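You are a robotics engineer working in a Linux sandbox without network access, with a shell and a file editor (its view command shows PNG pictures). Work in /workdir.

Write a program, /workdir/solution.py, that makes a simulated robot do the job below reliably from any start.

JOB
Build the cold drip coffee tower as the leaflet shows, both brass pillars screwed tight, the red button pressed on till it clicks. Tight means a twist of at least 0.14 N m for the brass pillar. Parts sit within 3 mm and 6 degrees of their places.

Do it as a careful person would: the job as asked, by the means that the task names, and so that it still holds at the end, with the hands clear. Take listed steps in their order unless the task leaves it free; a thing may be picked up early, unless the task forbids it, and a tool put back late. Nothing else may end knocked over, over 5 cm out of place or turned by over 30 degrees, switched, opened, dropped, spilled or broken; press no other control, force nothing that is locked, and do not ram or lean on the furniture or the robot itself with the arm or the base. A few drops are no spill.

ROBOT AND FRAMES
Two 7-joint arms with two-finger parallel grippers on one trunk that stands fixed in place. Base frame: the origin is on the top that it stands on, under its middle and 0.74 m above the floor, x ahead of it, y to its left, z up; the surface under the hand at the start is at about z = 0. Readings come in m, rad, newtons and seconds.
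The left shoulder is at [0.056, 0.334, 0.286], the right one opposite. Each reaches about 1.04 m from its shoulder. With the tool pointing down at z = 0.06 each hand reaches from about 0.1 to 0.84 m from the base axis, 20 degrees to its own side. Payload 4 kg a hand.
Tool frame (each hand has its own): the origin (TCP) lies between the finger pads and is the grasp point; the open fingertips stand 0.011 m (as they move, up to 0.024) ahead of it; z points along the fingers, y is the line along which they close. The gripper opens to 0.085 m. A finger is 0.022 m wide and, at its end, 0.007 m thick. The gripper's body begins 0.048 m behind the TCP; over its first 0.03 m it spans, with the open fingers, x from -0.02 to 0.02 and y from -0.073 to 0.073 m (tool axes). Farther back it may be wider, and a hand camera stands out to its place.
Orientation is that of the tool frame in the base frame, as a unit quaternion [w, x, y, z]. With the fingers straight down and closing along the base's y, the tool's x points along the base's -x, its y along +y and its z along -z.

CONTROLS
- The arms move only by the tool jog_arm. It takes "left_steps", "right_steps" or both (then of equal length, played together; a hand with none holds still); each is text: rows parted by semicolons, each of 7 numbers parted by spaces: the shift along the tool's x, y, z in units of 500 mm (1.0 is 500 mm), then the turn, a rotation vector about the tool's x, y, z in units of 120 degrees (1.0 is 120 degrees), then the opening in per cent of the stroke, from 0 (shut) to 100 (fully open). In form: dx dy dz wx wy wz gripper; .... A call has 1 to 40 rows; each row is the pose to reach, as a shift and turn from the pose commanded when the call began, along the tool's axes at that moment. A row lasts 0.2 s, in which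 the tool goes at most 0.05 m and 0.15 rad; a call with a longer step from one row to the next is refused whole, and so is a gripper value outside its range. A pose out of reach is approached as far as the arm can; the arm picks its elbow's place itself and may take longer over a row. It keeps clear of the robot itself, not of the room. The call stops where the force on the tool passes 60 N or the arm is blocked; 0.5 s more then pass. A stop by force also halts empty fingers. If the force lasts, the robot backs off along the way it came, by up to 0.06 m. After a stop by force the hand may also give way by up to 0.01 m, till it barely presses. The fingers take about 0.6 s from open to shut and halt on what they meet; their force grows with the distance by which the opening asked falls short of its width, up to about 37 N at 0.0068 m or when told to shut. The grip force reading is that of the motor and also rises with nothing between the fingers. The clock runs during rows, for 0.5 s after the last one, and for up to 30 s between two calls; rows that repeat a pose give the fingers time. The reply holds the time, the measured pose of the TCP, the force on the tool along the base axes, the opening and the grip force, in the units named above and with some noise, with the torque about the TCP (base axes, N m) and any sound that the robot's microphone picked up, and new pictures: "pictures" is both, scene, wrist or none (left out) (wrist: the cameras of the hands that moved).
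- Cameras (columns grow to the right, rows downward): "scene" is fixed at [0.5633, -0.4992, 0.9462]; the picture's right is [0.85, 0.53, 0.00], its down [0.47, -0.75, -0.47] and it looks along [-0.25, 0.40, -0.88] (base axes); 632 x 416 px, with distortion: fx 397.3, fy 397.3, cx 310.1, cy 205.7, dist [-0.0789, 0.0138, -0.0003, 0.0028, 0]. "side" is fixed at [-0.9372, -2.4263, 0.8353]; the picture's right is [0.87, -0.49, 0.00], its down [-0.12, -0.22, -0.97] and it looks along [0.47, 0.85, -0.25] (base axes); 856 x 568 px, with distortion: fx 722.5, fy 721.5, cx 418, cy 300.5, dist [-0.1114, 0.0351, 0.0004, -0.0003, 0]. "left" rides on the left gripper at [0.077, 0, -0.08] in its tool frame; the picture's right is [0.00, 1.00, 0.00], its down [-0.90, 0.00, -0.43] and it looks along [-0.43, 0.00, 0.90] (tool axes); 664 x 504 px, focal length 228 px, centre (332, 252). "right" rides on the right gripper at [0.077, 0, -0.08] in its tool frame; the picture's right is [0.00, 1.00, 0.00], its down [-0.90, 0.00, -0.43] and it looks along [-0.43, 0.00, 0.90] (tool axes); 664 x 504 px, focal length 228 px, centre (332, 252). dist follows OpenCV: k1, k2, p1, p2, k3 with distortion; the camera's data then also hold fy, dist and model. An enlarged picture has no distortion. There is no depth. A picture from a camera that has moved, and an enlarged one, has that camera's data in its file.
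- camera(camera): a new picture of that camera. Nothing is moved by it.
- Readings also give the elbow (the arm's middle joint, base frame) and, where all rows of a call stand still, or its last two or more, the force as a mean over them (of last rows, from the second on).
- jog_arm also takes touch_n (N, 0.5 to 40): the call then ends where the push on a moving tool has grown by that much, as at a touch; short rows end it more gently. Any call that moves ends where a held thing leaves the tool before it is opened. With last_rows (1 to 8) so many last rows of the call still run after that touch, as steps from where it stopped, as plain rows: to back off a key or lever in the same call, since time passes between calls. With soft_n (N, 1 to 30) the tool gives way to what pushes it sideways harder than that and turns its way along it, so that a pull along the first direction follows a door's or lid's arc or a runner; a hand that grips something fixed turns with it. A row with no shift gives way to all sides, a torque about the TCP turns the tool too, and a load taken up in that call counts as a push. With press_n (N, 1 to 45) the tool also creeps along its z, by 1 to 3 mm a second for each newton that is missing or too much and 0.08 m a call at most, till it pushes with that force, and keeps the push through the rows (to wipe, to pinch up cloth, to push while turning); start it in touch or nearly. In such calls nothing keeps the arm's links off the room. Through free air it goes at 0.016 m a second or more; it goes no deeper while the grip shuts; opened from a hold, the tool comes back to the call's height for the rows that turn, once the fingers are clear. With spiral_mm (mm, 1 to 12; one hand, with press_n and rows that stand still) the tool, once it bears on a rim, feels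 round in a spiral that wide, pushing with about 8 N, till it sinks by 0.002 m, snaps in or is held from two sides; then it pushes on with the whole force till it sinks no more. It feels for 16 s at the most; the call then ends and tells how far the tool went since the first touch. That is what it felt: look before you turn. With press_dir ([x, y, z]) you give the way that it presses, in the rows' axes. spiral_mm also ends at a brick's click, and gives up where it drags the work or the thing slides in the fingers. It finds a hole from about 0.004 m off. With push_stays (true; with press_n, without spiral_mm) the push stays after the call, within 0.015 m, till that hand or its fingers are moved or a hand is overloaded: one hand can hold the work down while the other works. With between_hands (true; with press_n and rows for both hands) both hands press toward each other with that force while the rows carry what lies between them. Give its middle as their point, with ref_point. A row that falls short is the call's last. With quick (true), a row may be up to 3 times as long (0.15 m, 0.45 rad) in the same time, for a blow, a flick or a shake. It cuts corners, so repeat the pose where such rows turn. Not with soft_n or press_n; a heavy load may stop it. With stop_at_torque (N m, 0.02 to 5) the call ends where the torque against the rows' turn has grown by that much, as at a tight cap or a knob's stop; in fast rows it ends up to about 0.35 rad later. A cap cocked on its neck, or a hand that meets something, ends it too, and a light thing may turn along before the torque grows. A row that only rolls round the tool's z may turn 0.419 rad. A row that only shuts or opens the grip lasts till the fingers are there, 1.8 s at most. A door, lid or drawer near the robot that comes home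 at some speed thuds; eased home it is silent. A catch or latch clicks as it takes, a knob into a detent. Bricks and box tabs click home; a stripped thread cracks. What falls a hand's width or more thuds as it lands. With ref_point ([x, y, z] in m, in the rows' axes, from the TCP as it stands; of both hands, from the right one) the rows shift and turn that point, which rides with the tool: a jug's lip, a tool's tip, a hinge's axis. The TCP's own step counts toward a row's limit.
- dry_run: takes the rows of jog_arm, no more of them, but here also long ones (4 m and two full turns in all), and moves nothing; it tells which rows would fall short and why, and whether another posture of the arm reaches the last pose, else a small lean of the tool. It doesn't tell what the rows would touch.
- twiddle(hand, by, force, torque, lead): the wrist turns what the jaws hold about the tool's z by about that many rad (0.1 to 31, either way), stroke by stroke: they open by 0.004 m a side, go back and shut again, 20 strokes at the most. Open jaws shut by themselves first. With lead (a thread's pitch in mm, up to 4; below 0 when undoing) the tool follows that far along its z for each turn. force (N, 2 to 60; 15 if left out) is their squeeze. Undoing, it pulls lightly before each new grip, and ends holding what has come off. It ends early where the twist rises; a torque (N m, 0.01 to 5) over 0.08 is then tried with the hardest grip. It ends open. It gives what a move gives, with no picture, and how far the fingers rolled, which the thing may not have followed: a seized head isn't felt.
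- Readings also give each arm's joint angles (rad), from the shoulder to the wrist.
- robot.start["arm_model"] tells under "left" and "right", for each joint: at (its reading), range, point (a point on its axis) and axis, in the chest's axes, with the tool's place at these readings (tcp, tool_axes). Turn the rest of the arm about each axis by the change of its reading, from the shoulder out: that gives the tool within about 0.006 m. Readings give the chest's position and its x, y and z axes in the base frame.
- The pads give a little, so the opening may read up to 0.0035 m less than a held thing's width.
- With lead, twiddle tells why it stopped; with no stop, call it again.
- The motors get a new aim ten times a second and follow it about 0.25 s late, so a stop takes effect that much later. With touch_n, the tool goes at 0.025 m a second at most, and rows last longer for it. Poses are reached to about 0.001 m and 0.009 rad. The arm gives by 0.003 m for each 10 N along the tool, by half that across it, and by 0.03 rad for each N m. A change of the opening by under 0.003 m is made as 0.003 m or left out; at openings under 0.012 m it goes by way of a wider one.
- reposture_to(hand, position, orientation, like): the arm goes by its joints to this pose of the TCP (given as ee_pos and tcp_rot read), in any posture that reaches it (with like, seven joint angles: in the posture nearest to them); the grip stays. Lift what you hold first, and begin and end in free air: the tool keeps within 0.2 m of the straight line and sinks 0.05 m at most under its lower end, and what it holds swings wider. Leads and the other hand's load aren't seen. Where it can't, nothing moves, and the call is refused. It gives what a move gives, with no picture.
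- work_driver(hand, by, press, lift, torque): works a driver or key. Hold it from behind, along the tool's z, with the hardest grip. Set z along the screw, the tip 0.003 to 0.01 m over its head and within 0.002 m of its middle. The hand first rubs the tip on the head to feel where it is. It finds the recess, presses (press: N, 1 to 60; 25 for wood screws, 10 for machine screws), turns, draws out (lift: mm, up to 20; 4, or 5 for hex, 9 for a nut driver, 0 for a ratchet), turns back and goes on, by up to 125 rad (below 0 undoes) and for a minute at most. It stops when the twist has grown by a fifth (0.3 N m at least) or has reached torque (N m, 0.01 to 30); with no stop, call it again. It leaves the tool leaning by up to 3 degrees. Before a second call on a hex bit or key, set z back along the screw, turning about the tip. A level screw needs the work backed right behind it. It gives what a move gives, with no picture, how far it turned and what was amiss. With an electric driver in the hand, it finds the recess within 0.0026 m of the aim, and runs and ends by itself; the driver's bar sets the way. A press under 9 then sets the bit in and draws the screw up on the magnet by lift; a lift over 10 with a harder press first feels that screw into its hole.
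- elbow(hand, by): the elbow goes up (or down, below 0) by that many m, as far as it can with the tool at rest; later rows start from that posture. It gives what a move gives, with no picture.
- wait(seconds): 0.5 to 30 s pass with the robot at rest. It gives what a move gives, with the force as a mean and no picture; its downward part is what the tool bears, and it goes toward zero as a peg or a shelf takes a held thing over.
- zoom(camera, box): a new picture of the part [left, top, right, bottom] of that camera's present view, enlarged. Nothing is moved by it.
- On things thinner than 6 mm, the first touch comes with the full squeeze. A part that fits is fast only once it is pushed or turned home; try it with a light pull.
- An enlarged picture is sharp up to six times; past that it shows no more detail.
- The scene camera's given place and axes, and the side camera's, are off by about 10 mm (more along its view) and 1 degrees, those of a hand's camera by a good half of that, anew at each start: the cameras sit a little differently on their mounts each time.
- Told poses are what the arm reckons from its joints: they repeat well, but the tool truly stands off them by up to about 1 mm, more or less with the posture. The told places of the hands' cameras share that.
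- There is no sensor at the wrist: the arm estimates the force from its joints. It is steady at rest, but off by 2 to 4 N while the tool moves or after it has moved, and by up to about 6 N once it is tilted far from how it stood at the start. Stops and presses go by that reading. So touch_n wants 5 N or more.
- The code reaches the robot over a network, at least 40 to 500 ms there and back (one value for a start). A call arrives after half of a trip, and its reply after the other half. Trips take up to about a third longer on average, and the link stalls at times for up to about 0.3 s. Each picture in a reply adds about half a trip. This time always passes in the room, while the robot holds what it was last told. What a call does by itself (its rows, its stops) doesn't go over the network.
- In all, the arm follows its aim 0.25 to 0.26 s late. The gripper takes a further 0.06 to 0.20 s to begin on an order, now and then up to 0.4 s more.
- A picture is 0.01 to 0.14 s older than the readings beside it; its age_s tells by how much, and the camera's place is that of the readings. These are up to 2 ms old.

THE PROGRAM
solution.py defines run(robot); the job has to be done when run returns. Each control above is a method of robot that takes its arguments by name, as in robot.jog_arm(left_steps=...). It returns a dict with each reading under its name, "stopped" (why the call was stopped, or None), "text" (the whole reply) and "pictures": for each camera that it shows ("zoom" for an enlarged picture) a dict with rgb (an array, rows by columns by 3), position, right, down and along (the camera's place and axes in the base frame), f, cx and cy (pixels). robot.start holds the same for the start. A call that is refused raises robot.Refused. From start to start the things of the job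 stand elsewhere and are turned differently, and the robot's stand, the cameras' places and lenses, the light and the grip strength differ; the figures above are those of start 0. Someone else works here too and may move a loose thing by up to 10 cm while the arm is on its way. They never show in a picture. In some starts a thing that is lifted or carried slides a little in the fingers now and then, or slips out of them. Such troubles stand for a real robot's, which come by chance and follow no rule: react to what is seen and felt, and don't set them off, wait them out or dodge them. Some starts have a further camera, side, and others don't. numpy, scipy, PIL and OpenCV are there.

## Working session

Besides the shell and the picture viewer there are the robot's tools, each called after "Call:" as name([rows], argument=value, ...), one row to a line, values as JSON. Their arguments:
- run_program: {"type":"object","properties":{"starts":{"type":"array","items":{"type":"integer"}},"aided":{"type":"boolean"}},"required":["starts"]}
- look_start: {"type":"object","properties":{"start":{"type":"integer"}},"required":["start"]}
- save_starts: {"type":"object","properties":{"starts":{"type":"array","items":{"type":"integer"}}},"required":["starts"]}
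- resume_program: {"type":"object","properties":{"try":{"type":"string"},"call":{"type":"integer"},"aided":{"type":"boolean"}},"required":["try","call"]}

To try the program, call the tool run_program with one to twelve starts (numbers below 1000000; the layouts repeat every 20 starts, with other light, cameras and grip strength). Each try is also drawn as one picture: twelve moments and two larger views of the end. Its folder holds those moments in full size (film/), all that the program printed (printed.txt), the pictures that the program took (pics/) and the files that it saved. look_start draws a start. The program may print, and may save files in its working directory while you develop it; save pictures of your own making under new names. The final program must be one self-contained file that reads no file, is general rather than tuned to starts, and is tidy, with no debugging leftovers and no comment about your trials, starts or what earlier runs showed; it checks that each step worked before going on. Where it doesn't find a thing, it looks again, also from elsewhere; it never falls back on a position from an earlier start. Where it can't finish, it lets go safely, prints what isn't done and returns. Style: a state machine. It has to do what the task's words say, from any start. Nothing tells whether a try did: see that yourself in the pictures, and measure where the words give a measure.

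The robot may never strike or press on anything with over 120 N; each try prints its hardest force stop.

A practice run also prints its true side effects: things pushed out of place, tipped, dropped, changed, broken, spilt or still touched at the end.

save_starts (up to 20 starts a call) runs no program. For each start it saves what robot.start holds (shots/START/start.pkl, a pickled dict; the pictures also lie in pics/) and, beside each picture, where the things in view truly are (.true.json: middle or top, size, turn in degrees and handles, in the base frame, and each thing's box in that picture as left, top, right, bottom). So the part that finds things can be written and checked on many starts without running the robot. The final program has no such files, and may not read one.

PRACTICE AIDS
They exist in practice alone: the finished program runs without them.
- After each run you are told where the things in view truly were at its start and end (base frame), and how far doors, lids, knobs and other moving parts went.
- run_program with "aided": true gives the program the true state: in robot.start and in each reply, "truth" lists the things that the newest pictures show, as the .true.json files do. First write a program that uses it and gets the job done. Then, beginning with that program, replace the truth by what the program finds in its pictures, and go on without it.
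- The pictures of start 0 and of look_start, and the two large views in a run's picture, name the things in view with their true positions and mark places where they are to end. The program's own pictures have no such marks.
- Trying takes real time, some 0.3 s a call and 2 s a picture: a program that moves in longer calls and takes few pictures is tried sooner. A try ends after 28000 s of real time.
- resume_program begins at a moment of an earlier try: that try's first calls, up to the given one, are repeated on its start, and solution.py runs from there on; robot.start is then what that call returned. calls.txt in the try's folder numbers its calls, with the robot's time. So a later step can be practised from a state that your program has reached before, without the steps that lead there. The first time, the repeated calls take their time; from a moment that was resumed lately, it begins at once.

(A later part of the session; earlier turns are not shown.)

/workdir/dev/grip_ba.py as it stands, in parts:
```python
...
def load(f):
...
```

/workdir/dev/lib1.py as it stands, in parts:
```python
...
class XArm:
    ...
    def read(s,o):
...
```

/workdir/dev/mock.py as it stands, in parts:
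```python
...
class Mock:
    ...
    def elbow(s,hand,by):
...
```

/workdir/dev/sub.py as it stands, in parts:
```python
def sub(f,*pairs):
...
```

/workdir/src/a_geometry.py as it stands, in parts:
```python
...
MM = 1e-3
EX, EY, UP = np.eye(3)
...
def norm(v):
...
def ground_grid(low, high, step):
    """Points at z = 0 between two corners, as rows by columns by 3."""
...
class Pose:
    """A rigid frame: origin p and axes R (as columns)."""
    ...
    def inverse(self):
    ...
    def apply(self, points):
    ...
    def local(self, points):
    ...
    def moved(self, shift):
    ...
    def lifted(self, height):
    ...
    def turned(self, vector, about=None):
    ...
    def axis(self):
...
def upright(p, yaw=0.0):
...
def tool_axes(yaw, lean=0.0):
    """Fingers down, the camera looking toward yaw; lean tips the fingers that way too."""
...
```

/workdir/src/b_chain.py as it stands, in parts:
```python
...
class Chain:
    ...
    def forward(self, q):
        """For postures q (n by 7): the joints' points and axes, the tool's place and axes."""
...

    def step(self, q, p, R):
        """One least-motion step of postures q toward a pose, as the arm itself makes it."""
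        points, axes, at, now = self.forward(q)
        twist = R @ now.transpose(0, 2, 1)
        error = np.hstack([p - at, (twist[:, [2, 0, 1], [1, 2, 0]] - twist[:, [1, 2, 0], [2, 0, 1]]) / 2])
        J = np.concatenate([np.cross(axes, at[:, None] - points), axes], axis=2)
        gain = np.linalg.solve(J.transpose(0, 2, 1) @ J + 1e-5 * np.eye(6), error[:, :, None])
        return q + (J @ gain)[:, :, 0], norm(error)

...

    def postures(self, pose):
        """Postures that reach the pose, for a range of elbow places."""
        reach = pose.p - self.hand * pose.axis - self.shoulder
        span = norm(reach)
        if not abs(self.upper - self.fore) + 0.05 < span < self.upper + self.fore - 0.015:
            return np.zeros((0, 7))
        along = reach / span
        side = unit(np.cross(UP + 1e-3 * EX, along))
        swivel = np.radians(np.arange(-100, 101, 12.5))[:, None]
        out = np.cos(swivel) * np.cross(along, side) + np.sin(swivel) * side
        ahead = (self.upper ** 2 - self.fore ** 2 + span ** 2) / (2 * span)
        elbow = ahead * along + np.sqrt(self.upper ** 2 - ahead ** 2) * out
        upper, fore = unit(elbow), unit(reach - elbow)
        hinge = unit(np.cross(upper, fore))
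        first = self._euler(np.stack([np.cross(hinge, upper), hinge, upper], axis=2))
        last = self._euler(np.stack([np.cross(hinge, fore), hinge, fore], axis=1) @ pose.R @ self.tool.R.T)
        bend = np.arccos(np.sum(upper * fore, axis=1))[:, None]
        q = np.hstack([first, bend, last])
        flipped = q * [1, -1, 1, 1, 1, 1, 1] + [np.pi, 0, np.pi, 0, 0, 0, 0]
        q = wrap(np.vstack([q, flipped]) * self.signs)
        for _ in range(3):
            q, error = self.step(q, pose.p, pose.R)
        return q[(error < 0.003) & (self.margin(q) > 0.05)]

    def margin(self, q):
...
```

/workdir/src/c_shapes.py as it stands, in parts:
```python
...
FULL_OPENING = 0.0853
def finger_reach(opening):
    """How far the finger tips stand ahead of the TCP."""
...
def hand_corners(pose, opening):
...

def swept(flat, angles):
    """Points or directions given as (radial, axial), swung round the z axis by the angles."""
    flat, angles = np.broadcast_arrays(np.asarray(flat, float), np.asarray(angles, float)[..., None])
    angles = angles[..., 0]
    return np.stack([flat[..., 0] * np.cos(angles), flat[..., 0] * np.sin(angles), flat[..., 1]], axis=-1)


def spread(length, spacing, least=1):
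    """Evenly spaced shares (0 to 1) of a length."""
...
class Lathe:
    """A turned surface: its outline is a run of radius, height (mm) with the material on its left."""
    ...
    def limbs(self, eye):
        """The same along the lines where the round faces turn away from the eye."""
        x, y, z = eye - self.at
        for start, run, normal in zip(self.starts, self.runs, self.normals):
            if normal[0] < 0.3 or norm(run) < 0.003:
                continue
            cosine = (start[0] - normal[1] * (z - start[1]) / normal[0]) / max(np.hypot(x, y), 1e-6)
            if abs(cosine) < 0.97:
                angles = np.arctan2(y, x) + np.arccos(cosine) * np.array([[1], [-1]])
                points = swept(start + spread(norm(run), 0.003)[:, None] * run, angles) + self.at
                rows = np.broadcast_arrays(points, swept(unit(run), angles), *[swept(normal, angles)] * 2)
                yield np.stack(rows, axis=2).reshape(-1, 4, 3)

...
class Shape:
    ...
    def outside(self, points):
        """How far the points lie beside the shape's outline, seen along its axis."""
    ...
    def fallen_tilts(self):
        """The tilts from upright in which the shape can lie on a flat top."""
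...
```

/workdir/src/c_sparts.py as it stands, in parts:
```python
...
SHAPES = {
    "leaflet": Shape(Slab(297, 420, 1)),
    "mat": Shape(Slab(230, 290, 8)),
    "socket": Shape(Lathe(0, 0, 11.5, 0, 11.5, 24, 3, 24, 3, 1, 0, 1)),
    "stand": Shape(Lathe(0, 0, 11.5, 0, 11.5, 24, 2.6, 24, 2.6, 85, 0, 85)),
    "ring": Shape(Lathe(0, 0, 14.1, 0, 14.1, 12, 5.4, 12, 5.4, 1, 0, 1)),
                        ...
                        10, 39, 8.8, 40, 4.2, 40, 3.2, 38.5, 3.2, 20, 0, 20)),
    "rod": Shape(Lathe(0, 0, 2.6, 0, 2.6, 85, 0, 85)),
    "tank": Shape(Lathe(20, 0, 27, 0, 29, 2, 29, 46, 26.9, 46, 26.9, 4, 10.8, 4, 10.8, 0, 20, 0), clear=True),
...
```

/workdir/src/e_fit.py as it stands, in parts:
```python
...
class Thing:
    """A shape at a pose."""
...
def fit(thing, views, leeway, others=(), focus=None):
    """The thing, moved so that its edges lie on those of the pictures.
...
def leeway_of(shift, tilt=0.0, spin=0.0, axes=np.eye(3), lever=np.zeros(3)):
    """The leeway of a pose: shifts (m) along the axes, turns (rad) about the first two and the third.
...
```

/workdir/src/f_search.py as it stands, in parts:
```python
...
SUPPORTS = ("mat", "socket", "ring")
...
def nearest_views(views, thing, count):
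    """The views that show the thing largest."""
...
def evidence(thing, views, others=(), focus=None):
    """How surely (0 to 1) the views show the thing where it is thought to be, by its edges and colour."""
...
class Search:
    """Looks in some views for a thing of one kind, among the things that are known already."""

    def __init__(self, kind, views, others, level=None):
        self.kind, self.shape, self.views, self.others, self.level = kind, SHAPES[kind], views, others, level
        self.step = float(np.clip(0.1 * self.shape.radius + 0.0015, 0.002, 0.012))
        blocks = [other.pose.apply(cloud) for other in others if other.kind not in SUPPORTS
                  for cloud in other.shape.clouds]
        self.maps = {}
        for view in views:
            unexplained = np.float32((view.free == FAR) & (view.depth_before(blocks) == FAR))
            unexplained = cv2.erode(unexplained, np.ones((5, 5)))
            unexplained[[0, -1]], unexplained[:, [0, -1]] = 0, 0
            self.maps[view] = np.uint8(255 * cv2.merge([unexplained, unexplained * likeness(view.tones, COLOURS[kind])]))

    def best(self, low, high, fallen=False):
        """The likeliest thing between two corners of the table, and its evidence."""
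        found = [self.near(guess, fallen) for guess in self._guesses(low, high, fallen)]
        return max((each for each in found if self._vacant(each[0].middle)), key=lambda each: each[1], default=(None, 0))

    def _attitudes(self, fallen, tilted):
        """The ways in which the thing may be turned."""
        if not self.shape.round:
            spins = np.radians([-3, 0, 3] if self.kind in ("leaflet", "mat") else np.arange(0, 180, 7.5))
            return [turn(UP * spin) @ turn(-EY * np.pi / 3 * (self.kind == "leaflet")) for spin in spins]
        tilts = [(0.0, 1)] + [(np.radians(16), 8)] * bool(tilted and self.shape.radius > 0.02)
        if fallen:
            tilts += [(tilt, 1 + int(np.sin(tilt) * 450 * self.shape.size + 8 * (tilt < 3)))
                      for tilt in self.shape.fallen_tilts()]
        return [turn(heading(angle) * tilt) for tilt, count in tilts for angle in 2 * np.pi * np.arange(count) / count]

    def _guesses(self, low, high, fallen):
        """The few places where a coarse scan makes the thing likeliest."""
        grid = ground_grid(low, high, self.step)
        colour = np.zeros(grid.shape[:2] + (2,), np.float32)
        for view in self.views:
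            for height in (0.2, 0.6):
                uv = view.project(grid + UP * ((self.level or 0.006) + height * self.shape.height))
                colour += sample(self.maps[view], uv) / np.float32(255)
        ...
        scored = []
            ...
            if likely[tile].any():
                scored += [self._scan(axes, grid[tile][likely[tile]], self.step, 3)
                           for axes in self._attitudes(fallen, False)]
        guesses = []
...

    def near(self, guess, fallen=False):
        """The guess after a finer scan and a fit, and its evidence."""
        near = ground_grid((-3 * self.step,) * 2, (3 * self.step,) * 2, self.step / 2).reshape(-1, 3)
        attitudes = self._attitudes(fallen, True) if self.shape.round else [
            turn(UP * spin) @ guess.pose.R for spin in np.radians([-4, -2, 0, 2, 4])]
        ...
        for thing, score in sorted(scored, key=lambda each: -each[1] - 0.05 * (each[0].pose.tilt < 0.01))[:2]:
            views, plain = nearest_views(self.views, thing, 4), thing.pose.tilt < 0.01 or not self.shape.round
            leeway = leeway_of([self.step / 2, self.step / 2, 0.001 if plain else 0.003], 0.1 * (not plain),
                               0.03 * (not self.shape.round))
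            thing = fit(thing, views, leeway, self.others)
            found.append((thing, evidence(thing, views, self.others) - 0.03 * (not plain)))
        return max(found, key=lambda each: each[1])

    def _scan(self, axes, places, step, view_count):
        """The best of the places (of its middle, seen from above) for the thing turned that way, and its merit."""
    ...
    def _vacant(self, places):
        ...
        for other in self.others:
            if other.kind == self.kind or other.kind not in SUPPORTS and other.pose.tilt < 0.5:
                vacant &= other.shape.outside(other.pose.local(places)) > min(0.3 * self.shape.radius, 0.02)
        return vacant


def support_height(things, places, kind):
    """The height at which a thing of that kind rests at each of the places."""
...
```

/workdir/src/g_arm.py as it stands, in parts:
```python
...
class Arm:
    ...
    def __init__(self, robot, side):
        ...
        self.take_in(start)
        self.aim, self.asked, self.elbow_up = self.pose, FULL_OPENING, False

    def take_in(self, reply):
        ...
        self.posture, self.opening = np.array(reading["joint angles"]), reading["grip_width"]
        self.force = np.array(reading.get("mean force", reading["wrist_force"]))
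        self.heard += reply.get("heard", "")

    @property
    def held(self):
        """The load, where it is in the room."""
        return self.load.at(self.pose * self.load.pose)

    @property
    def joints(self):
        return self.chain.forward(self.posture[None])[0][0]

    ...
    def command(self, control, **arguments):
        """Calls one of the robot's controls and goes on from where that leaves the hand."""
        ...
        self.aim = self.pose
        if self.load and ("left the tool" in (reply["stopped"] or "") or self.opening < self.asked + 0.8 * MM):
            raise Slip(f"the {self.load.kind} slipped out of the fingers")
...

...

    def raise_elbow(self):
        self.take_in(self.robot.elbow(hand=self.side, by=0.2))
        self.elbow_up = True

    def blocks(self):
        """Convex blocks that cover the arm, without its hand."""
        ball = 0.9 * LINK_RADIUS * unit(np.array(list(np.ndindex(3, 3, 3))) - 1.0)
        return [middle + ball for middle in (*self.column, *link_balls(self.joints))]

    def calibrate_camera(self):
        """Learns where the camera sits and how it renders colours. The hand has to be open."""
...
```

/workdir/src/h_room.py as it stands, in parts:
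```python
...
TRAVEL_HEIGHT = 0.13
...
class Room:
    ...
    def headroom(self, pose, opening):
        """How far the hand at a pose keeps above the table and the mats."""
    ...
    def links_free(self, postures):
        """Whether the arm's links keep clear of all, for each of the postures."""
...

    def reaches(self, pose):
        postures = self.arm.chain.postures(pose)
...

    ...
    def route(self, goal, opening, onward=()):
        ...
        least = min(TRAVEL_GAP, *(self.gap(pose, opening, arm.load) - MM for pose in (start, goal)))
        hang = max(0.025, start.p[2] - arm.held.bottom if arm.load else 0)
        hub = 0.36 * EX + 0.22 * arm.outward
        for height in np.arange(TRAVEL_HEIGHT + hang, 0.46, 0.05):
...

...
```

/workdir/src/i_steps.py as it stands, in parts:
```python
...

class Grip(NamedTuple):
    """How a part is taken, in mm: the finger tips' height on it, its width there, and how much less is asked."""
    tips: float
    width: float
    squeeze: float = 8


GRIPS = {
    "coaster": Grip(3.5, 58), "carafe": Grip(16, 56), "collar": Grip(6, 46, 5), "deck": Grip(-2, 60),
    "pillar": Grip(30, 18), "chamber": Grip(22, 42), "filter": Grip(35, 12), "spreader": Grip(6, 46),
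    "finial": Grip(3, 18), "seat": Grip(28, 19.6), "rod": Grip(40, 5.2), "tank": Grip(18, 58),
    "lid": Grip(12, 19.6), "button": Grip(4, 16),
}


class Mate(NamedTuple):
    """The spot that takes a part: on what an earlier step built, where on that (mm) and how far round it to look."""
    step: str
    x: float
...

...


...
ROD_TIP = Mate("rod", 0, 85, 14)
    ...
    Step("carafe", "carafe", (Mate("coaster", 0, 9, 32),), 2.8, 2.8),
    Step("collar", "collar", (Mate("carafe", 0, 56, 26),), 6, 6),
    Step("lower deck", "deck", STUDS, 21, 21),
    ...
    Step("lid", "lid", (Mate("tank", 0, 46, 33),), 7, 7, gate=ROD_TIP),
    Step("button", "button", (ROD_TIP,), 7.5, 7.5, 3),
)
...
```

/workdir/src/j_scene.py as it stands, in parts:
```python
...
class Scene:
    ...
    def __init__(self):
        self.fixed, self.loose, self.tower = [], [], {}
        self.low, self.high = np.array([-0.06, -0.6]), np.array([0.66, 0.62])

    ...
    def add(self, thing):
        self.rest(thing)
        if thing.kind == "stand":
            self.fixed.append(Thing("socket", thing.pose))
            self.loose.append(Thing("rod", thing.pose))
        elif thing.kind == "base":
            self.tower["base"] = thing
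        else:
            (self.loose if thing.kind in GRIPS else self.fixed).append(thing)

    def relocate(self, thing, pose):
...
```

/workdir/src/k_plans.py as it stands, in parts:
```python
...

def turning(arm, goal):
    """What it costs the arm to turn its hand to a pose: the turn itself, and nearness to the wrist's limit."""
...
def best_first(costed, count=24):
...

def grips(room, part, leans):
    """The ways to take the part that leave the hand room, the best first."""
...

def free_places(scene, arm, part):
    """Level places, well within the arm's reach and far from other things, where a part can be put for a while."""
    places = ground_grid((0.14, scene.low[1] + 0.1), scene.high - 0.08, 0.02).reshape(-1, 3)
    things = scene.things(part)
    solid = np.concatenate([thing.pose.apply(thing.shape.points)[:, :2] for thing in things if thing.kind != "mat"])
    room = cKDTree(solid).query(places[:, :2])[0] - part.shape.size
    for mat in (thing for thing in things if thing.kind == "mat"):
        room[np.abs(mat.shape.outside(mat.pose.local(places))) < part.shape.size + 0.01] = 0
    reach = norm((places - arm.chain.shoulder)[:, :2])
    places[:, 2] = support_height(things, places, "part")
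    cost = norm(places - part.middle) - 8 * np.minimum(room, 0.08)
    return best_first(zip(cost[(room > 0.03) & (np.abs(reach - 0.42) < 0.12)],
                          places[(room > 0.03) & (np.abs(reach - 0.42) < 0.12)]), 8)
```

View /tmp/h.png

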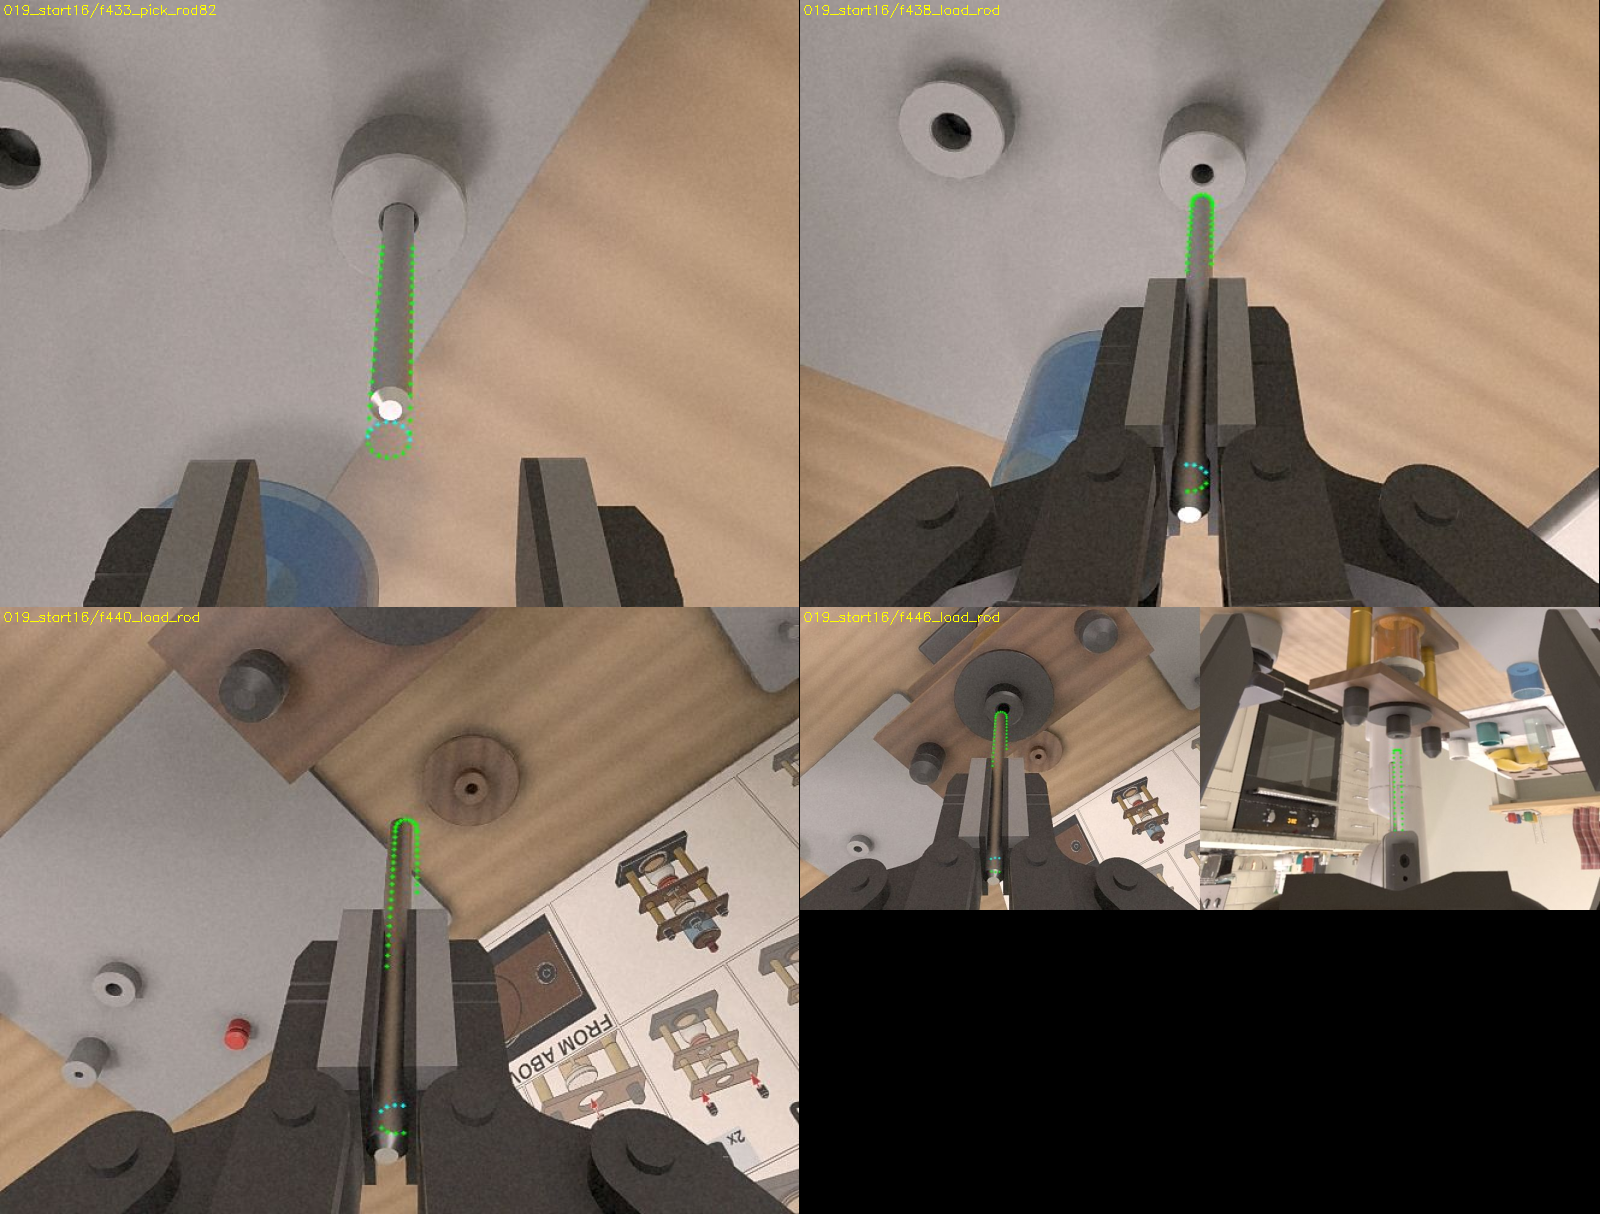

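```bash
cd /workdir; for r in 019_start5 019_start9 019_start16 017_start0; do grep 'inspect' runs/$r/log.txt | sed 's/.*inspect //; s/\[[^]]*\] lean/ /; s/tool-d\[[^]]*\]//; s/  */ /g' | tr '\n' ';' | cut -c1-1300; echo; done; python3 - <<'E'
exec(open('dev/common.py').read())
for k in GRIPS: print(k,np.round(np.degrees(SHAPES[k].fallen_tilts())))
E
```

```text
coaster [-0. -0.] d[ 0.2 -0.2 -0.6] ev[0.88, 0.75];carafe [ 0.2 -0. ] d[-0. 0.2 -0.7] ev[0.62, 0.41];collar [0.1 0.7] d[-0.2 0.6 -1.4] ev[0.87, 0.67];deck [ 0. -0.1] yaw 165.2 d[-0.2 -0. -0.4] ev[0.76, 0.55];pillar [-0.1 -0.4] d[ 0.2 -0.1 -0.4] ev[0.53, 0.65];pillar [-0.2 0.3] d[ 0.3 0.2 -1.6] ev[0.47, 0.56];chamber [0.1 0.1] d[-0. -0.9 -0. ] ev[0.66, 0.63];filter [-0.2 0.4] d[-0.5 0.8 0.1] ev[0.68, 0.17];spreader [0. 0.1] d[-0.4 0.2 0. ] ev[0.87, 0.48];deck [ 0.1 -0. ] yaw 164.8 d[ 0.3 -0.2 -0.6] ev[0.78, 0.6];finial [-0.4 -0.6] d[ 0.1 0.3 -0.5] ev[0.79, 0.69];finial [-0.1 -0.2] d[-0.3 -0. -0.2] ev[0.83, 0.8];seat [-0.1 -0.2] d[-0.4 0.4 -0.2] ev[0.67, 0.55];rod [ 0. -0.2] d[ 0.1 0.9 -1.4] ev[0.47, 0.55];tank [0. 0.] d[-0.7 0.1 -0.3] ev[0.7, 0.61];lid [0.1 0.9] d[0. 0.6 0.3] ev[0.67, 0.51];button [ 0.1 -0.1] d[-0.2 -0.8 0.5] ev[0.84, 0.64];

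coaster [0.1 0.1] d[ 0.1 -0.1 -0.6] ev[0.86, 0.72];carafe [-0.1 -0. ] d[ 0.4 0.7 -0.8] ev[0.52, 0.38];collar [ 0.3 -0.8] d[ 0.4 -0.5 -1.7] ev[0.85, 0.67];deck [-0.1 -0.2] yaw 173.5 d[ 0.2 0. -0.7] ev[0.74, 0.69];pillar [-0. 0.3] d[ 0.2 0.1 -0.5] ev[0.45, 0.67];pillar [-0.2 -0.1] d[-0.7 0.9 -0.4] ev[0.39, 0.65];chamber [-0. -0.2] d[-0.1 0.3 -0.3] ev[0.68, 0.52];filter [-0.1 0.4] d[-0.1 0.1 -0.1] ev[0.6, 0.16];spreader [-0.2 -1. ] d[0.4 0.1 0.1] ev[0.87, 0.43];deck [-0. -0.2] yaw 173.6 d[-0.3 -0.3 -1. ] ev[0.75, 0.6];finial [ 0.3 -0.3] d[-0.2 -0.3 -0.5] ev[0.84, 0.68];finial [ 0. -0.3] d[ 0.1 -0.3 -0.3] ev[0.82, 0.72];seat [ 0.1 -0.3] d[ 0.2 -0.4 -0.1] ev[0.8, 0.54];rod [-0.1 0.2] d[0.3 0.1 0.2] ev[0.33, 0.63];tank [-0. -0.1] d[ 0.1 0.5 -0.5] ev[0.71, 0.53];lid [ 0.1 -0.2] d[0.5 0.2 0.3] ev[0.69, 0.48];button [0.1 0.2] d[ 0.2 -0. -1.6] ev[0.81, 0.57];

coaster [-0. -0.3] d[ 0.4 0.4 -0.4] ev[0.85, 0.66];carafe [-0. -0.3] d[-0.2 0.7 -0.4] ev[0.59, 0.52];collar [0.2 0.6] d[-0.4 0.3 -1.5] ev[0.84, 0.68];deck [ 0.2 -0.2] yaw 89.9 d[0.1 0.3 0.1] ev[0.66, 0.43];pillar [ 0. -0.2] d[-0.4 0.1 0.3] ev[0.4, 0.64];pillar [ 0.1 -0.3] d[ 0.4 -0.8 0.5] ev[0.53, 0.67];chamber [0.1 0. ] d[-0.4 -0.2 0. ] ev[0.69, 0.47];filter [-0.2 0.5] d[ 0. -0.1 -0.1] ev[0.68, 0.17];spreader [-0.8 -0.1] d[0.3 0.3 0. ] ev[0.88, 0.25];deck [ 0.2 -0.1] yaw 90.0 d[ 0.6 -0.1 -0.5] ev[0.7, 0.44];finial [ 0.6 -0.2] d[-0.5 0. -0.6] ev[0.81, 0.64];finial [0. 0.2] d[-0.2 0.3 -0.4] ev[0.78, 0.7];seat [0.1 0.2] d[-0.5 -0.2 -0.1] ev[0.73, 0.34];rod [-0.6 0.8] d[-0.5 -1.3 2.9] ev[0.33, 0.27];tank [-0.2 -0.1] d[-0.1 0.4 -0.5] ev[0.72, 0.57];lid [0.5 0.7] d[-0.4 -0.8 -0.1] ev[0.62, 0.54];button [-0.5 0.3] d[ 0.5 -0. -4. ] ev[0.76, 0.51];

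finial [ 0.4 -0.1] d[-0.3 0. -0.4] ev[0.79, 0.7];finial [-0.2 0. ] d[-0.1 0.5 -0.5] ev[0.79, 0.67];seat [0.2 0.2] d[ 0.1 -0.7 -0.1] ev[0.8, 0.4];rod [0.1 0.1] d[-1.2 0.4 -2.4] ev[0.5, 0.25];tank [ 0. -0.1] d[-0.4 0.5 -0.3] ev[0.72, 0.54];lid [0.1 0.4] d[0.4 0.3 0.4] ev[0.63, 0.47];

coaster [ 90. 180.]
carafe [180.  90.]
collar [ 90. 180.]
deck []
pillar [90.]
chamber [180.  65.  98.]
filter [180. 106.]
spreader [180.  90.]
finial [90.]
seat [180.  36. 143.]
rod [90.]
tank [ 90. 180.]
lid [180.]
button [ 90. 180.]
```

```bash
cd /workdir; cp -r src /tmp/src_019; cat > /tmp/e1.py <<'E'
exec(open('/workdir/dev/sub.py').read())
sub('src/b_chain.py','''    def step(self, q, p, R):
        """One least-motion step of postures q toward a pose, as the arm itself makes it."""
        points, axes, at, now = self.forward(q)
''','''    def step(self, q, p, R):
        """One least-motion step of postures q toward a pose, as the arm itself makes it."""
        points, axes, at, now = self.forward(q)
''','''    def postures(self, pose):''','''    def rising(self, q):
        """The postures through which the elbow goes up as far as it can while the tool rests."""
        _, _, p, R = self.forward(q[None])
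        postures = [q]
        for _ in range(60):
            points, axes = (rows[0] for rows in self.forward(q[None])[:2])
            idle = np.linalg.svd(np.hstack([np.cross(axes, p - points), axes]))[0][:, -1]
            rise = idle[:3] @ np.cross(axes[:3], points[3] - points[:3])[:, 2]
            q = self.step((q + 0.08 * np.sign(rise) * idle)[None], p, R)[0][0]
            if abs(rise) < 0.015 or self.margin(q) < min(0.2, self.margin(postures[-1])):
                break
            postures.append(q)
        return np.array(postures)

    def postures(self, pose):''')
sub('src/c_shapes.py','spread(norm(run), 0.003)[:, None] * run','spread(min(norm(run), 0.048), 0.003)[:, None] * run')
sub('src/c_sparts.py','2.6, 24, 2.6, 85, 0, 85)','2.65, 24, 2.65, 83.3, 1.45, 85, 0, 85)',
 'Lathe(0, 0, 2.6, 0, 2.6, 85, 0, 85)','Lathe(0, 0, 1.45, 0, 2.65, 1.4, 2.65, 83.3, 1.45, 85, 0, 85)')
sub('src/f_search.py','''    """Looks in some views for a thing of one kind, among the things that are known already."""

    def __init__(self, kind, views, others, level=None):
        self.kind, self.shape, self.views, self.others, self.level = kind, SHAPES[kind], views, others, level
''','''    """Looks in some views for a thing of one kind, among the things that are known already.

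    A fallen thing may lie any way up. With a level it rests at that height, else on the table or a mat.
    """

    def __init__(self, kind, views, others, fallen=False, level=None):
        self.kind, self.shape, self.views, self.others = kind, SHAPES[kind], views, others
        self.fallen, self.level = fallen, level
''','def best(self, low, high, fallen=False):','def best(self, low, high):',
'[self.near(guess, fallen) for guess in self._guesses(low, high, fallen)]','[self.near(guess) for guess in self._guesses(low, high)]',
'def _attitudes(self, fallen, tilted):','def _attitudes(self, tilted):','        if fallen:\n','        if self.fallen:\n',
'def _guesses(self, low, high, fallen):','def _guesses(self, low, high):',
'''                scored += [self._scan(axes, grid[tile][likely[tile]], self.step, 3)
                           for axes in self._attitudes(fallen, False)]''','''                scored += [self._scan(axes, grid[tile][likely[tile]], self.step, 3) for axes in self._attitudes(False)]''',
'def near(self, guess, fallen=False):','def near(self, guess):','self._attitudes(fallen, True)','self._attitudes(True)',
'''            views, plain = nearest_views(self.views, thing, 4), thing.pose.tilt < 0.01 or not self.shape.round
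            leeway = leeway_of([self.step / 2, self.step / 2, 0.001 if plain else 0.003], 0.1 * (not plain),
                               0.03 * (not self.shape.round))
            thing = fit(thing, views, leeway, self.others)
            found.append((thing, evidence(thing, views, self.others) - 0.03 * (not plain)))
''','''            views, leaning = nearest_views(self.views, thing, 4), self.shape.round and thing.pose.tilt > 0.01
            free = leaning or self.fallen
            leeway = leeway_of([self.step / 2, self.step / 2, 0.004 if free else 0.001], 0.1 * free,
                               0.03 * (not self.shape.round))
            thing = fit(thing, views, leeway, self.others)
            found.append((thing, evidence(thing, views, self.others) - 0.03 * leaning))
''','''            if other.kind == self.kind or other.kind not in SUPPORTS and other.pose.tilt < 0.5:
''','''            if self.level and (other.top < self.level + MM or other.kind == "base"):
                continue
            if other.kind == self.kind or other.kind not in SUPPORTS and other.pose.tilt < 0.5:
''')
sub('src/g_arm.py','self.aim, self.asked, self.elbow_up = self.pose, FULL_OPENING, False','self.aim, self.asked = self.pose, FULL_OPENING',
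'''    def raise_elbow(self):
        self.take_in(self.robot.elbow(hand=self.side, by=0.2))
        self.elbow_up = True

''','','''        self.force = np.array(reading.get("mean force", reading["wrist_force"]))
''','','''    @property
    def joints(self):''','''    @property
    def holding(self):
        """Whether something keeps the fingers from closing as far as they were asked to."""
        return self.opening > self.asked + 0.8 * MM

    @property
    def joints(self):''','or self.opening < self.asked + 0.8 * MM):','or not self.holding):')
sub('src/h_room.py','''        hang = max(0.025, start.p[2] - arm.held.bottom if arm.load else 0)
''','''        hang = max([0.025] + [pose.p[2] - arm.load.at(pose * arm.load.pose).bottom for pose in (start, goal) if arm.load])
''','''    def reaches(self, pose):''','''    def raise_elbow(self):
        """Brings the elbow, which drifts as the arm works, back up as far as there is room."""
        arm = self.arm
        postures = arm.chain.rising(arm.posture)
        free = self.links_free(postures)
        heights = arm.chain.forward(postures)[0][np.cumsum(~free & (np.cumsum(free) > 0)) == 0, 3, 2]
        if heights[-1] > heights[0] + 0.012:
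            arm.command(arm.robot.elbow, hand=arm.side, by=float(heights[-1] - heights[0]))

    def reaches(self, pose):''')
between('src/i_steps.py','class Grip','class Mate','''class Grip(NamedTuple):
    """Where a part is taken, in mm: the heights between which the fingers hold it, and its width there.
    They are asked to close by the squeeze more."""
    tips: float
    top: float
    width: float
    squeeze: float = 8


GRIPS = {
    "coaster": Grip(3.5, 9, 58), "carafe": Grip(16, 36, 56), "collar": Grip(6, 14, 46, 5), "deck": Grip(-2, 8, 60),
    "pillar": Grip(30, 66, 18), "chamber": Grip(22, 52, 42), "filter": Grip(35, 43, 12), "spreader": Grip(6, 13, 46),
    "finial": Grip(3, 14, 18), "seat": Grip(28, 39, 19.6), "rod": Grip(40, 83, 5.2), "stand": Grip(40, 83, 5.2),
    "tank": Grip(18, 46, 58), "lid": Grip(12, 20, 19.6), "button": Grip(4, 14, 16),
}


''')
sub('src/i_steps.py','(ROD_TIP,), 7.5, 7.5, 3)','(ROD_TIP,), 9, 9, 4.5)','56, 26),), 6, 6)','56, 26),), 6.8, 6.8)')
sub('src/j_scene.py','''        self.fixed, self.loose, self.tower = [], [], {}
''','''        self.fixed, self.loose, self.tower, self.lost_at = [], [], {}, None
''','''        if thing.kind == "stand":
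            self.fixed.append(Thing("socket", thing.pose))
            self.loose.append(Thing("rod", thing.pose))
        elif thing.kind == "base":
            self.tower["base"] = thing
        else:
            (self.loose if thing.kind in GRIPS else self.fixed).append(thing)
''','''        for socket in [other for other in self.fixed if other.kind == "socket"]:
            if thing.kind == "rod" and thing.pose.tilt < 0.3 and norm(thing.pose.p - socket.pose.p) < 0.025:
                self.fixed.remove(socket)
                thing = Thing("stand", socket.pose)
        if thing.kind == "base":
            self.tower["base"] = thing
        else:
            (self.loose if thing.kind in GRIPS else self.fixed).append(thing)

    def parts(self, kind):
        """The loose parts of a kind; the stand is the rod in its socket."""
        return [thing for thing in self.loose if kind == ("rod" if thing.kind == "stand" else thing.kind)]

    def take(self, thing):
        """Takes a part off the table and returns it."""
        self.loose.remove(thing)
        if thing.kind != "stand":
            return thing
        self.fixed.append(Thing("socket", thing.pose))
        return Thing("rod", thing.pose)
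''','''    @property
    def platform(self):
        """The highest board of the tower."""
        return [thing for thing in self.tower.values() if not thing.shape.round][-1]
''','''    @property
    def boards(self):
        return [thing for thing in self.tower.values() if not thing.shape.round]

    @property
    def platform(self):
        return self.boards[-1]
''')
between('src/k_plans.py','LEANS = ','def turning','''LEANS = np.radians([0, -17, 17, -34, 34, 45, -55, -72, -90])
LET_GO = 0.012


class Plan(NamedTuple):
    """How a part is to be taken: the hand's pose in the part's frame, and its opening on the way there."""
    hold: Pose
    opening: float


def hold_on(kind, spin, lean):
    """The tool's pose in the frame of a part that it grips, spun about the part's axis and leaning from it."""
    grip, axes = GRIPS[kind], tool_axes(spin, lean)
    past = np.interp(abs(lean), [0.8, np.pi / 2], [0, 6 * MM])
    tips = np.array([np.clip(lean / 0.5, -1, 1) * 7 * MM, 0, finger_reach(grip.width * MM) - past])
    return Pose(UP * (grip.tips + 4.5 * abs(np.sin(lean))) * MM - axes @ tips, axes)


def bites(kind, hold):
    """Whether enough of the part lies between the pads."""
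    grip = GRIPS[kind]
    line = hold.local(UP * np.arange(max(grip.tips, 0) + 0.5, grip.top)[:, None] * MM)
    between = np.abs(line / MM - (0, 0, finger_reach(grip.width * MM) / MM - 18.5)) < (11.5, 2, 18.5)
    return between.all(axis=1).sum() >= min(10, 0.55 * len(line))


def spins_of(part):
    """The turns about a part's axis that make no difference to it."""
    if not part.shape.round:
        return 0, np.pi
    return np.arctan2(part.pose.R[2, 1], part.pose.R[2, 0]) + np.radians(np.arange(0, 360, 10))


def drawn_back(pose, height):
    """The pose, drawn back along its fingers until their tips are at a height."""
    return pose.moved(pose.axis * max(0, height + 0.025 - pose.p[2]) / min(pose.axis[2], -0.5))


def lookout_over(part, hold):
    """The pose from which the hand sees a part, and then goes straight to it."""
    return drawn_back(part.pose * hold, max(TRAVEL_HEIGHT, part.top + 0.03))


''')
between('src/k_plans.py','def grips(','def free_places','''def grips(room, part, lean):
    """The ways to take the part that leave the hand room, the best first."""
    arm, width, plans = room.arm, GRIPS[part.kind].width * MM, []
    floor = part.bottom + 3 * MM if part.bottom > 0.017 and part.pose.tilt > 0.3 else 0
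    for spin in spins_of(part):
        grasp = part.pose * hold_on(part.kind, spin, lean)
        lift = max(0, MM - room.headroom(grasp, width), floor - hand_corners(grasp, width)[:, 2].min())
        grasp = grasp.lifted(lift)
        hold = part.pose.inverse() * grasp
        if grasp.axis[2] > -0.5 or not bites(part.kind, hold) or not room.reaches(grasp):
            continue
        for slack in (0.024, 0.012):
            opening = min(width + slack, FULL_OPENING)
            way = [grasp, *arm.line(grasp, lookout_over(part, hold), 0.025)]
            gap = min(room.gap(grasp, width), *(room.gap(pose, opening) for pose in way))
            if gap > 0.002 and room.headroom(grasp, opening) > 0:
                cost = turning(arm, grasp) + (0.024 - slack) * 150 + 300 * (lift - min(gap, 0.015))
                plans.append((cost, Plan(hold, opening)))
    return best_first(plans)


def placings(room, load, place, floor=0.0):
    """The poses of the hand, with a load at a place, that leave it room, the best first.

    The hand goes no lower than the floor.
    """
    arm, width, found = room.arm, GRIPS[load.kind].width * MM, []
    for spin in spins_of(load.at(upright(place.p))):
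        hand = place.turned(UP * spin) * load.pose.inverse()
        tips = hand_corners(hand, width)[:, 2].min()
        low, tips = hand.lifted(max(0, floor - tips)), max(tips, floor)
        if room.headroom(low, width) < 0.5 * MM or not room.reaches(low):
            continue
        gap = min(room.gap(low.lifted(up), opening, floor=finger_tips(low, width) + 2 * MM)
                  for up in (0, 0.015, 0.03, 0.06) for opening in (width, width + LET_GO))
        if gap > 0.002:
            found.append((turning(arm, hand) - 400 * min(gap, 0.012), hand))
    return best_first(found)


''')
between('src/k_plans.py','def free_places',None,'''def free_places(scene, arm, part):
    """Level places far from other things, within the arm's reach and best within both arms', to put a part on."""
    places = ground_grid((0.14, scene.low[1] + 0.1), scene.high - 0.08, 0.02).reshape(-1, 3)
    things = scene.things(part)
    solid = np.concatenate([thing.pose.apply(thing.shape.points)[:, :2] for thing in things if thing.kind != "mat"])
    room = cKDTree(solid).query(places[:, :2])[0] - part.shape.size
    for mat in (thing for thing in things if thing.kind == "mat"):
        room[np.abs(mat.shape.outside(mat.pose.local(places))) < part.shape.size + 0.01] = 0
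    handy = [np.abs(norm((places - each.chain.shoulder)[:, :2]) - 0.47) < 0.16 for each in (arm, arm.other)]
    places[:, 2] = support_height(things, places, "part")
    cost = norm(places - part.middle) - 8 * np.minimum(room, 0.08) - 0.5 * handy[1]
    usable = (room > 0.03) & handy[0]
    return best_first(zip(cost[usable], places[usable]), 8)
''')
sub('src/k_plans.py','''        tips = hand_corners(hand, width)[:, 2].min()
        low, tips = hand.lifted(max(0, floor - tips)), max(tips, floor)
''','''        low = hand.lifted(max(0, floor - finger_tips(hand, width)))
''','floor - hand_corners(grasp, width)[:, 2].min())','floor - finger_tips(grasp, width))')
sub('src/c_shapes.py','''def swept(flat''','''def finger_tips(pose, opening):
    """The height of the lowest corner of the finger tips."""
    return hand_corners(pose, opening).reshape(-1, 8, 3)[[0, 4], :, 2].min()


def swept(flat''')
E
python3 /tmp/e1.py
```

```text
(no output)
```

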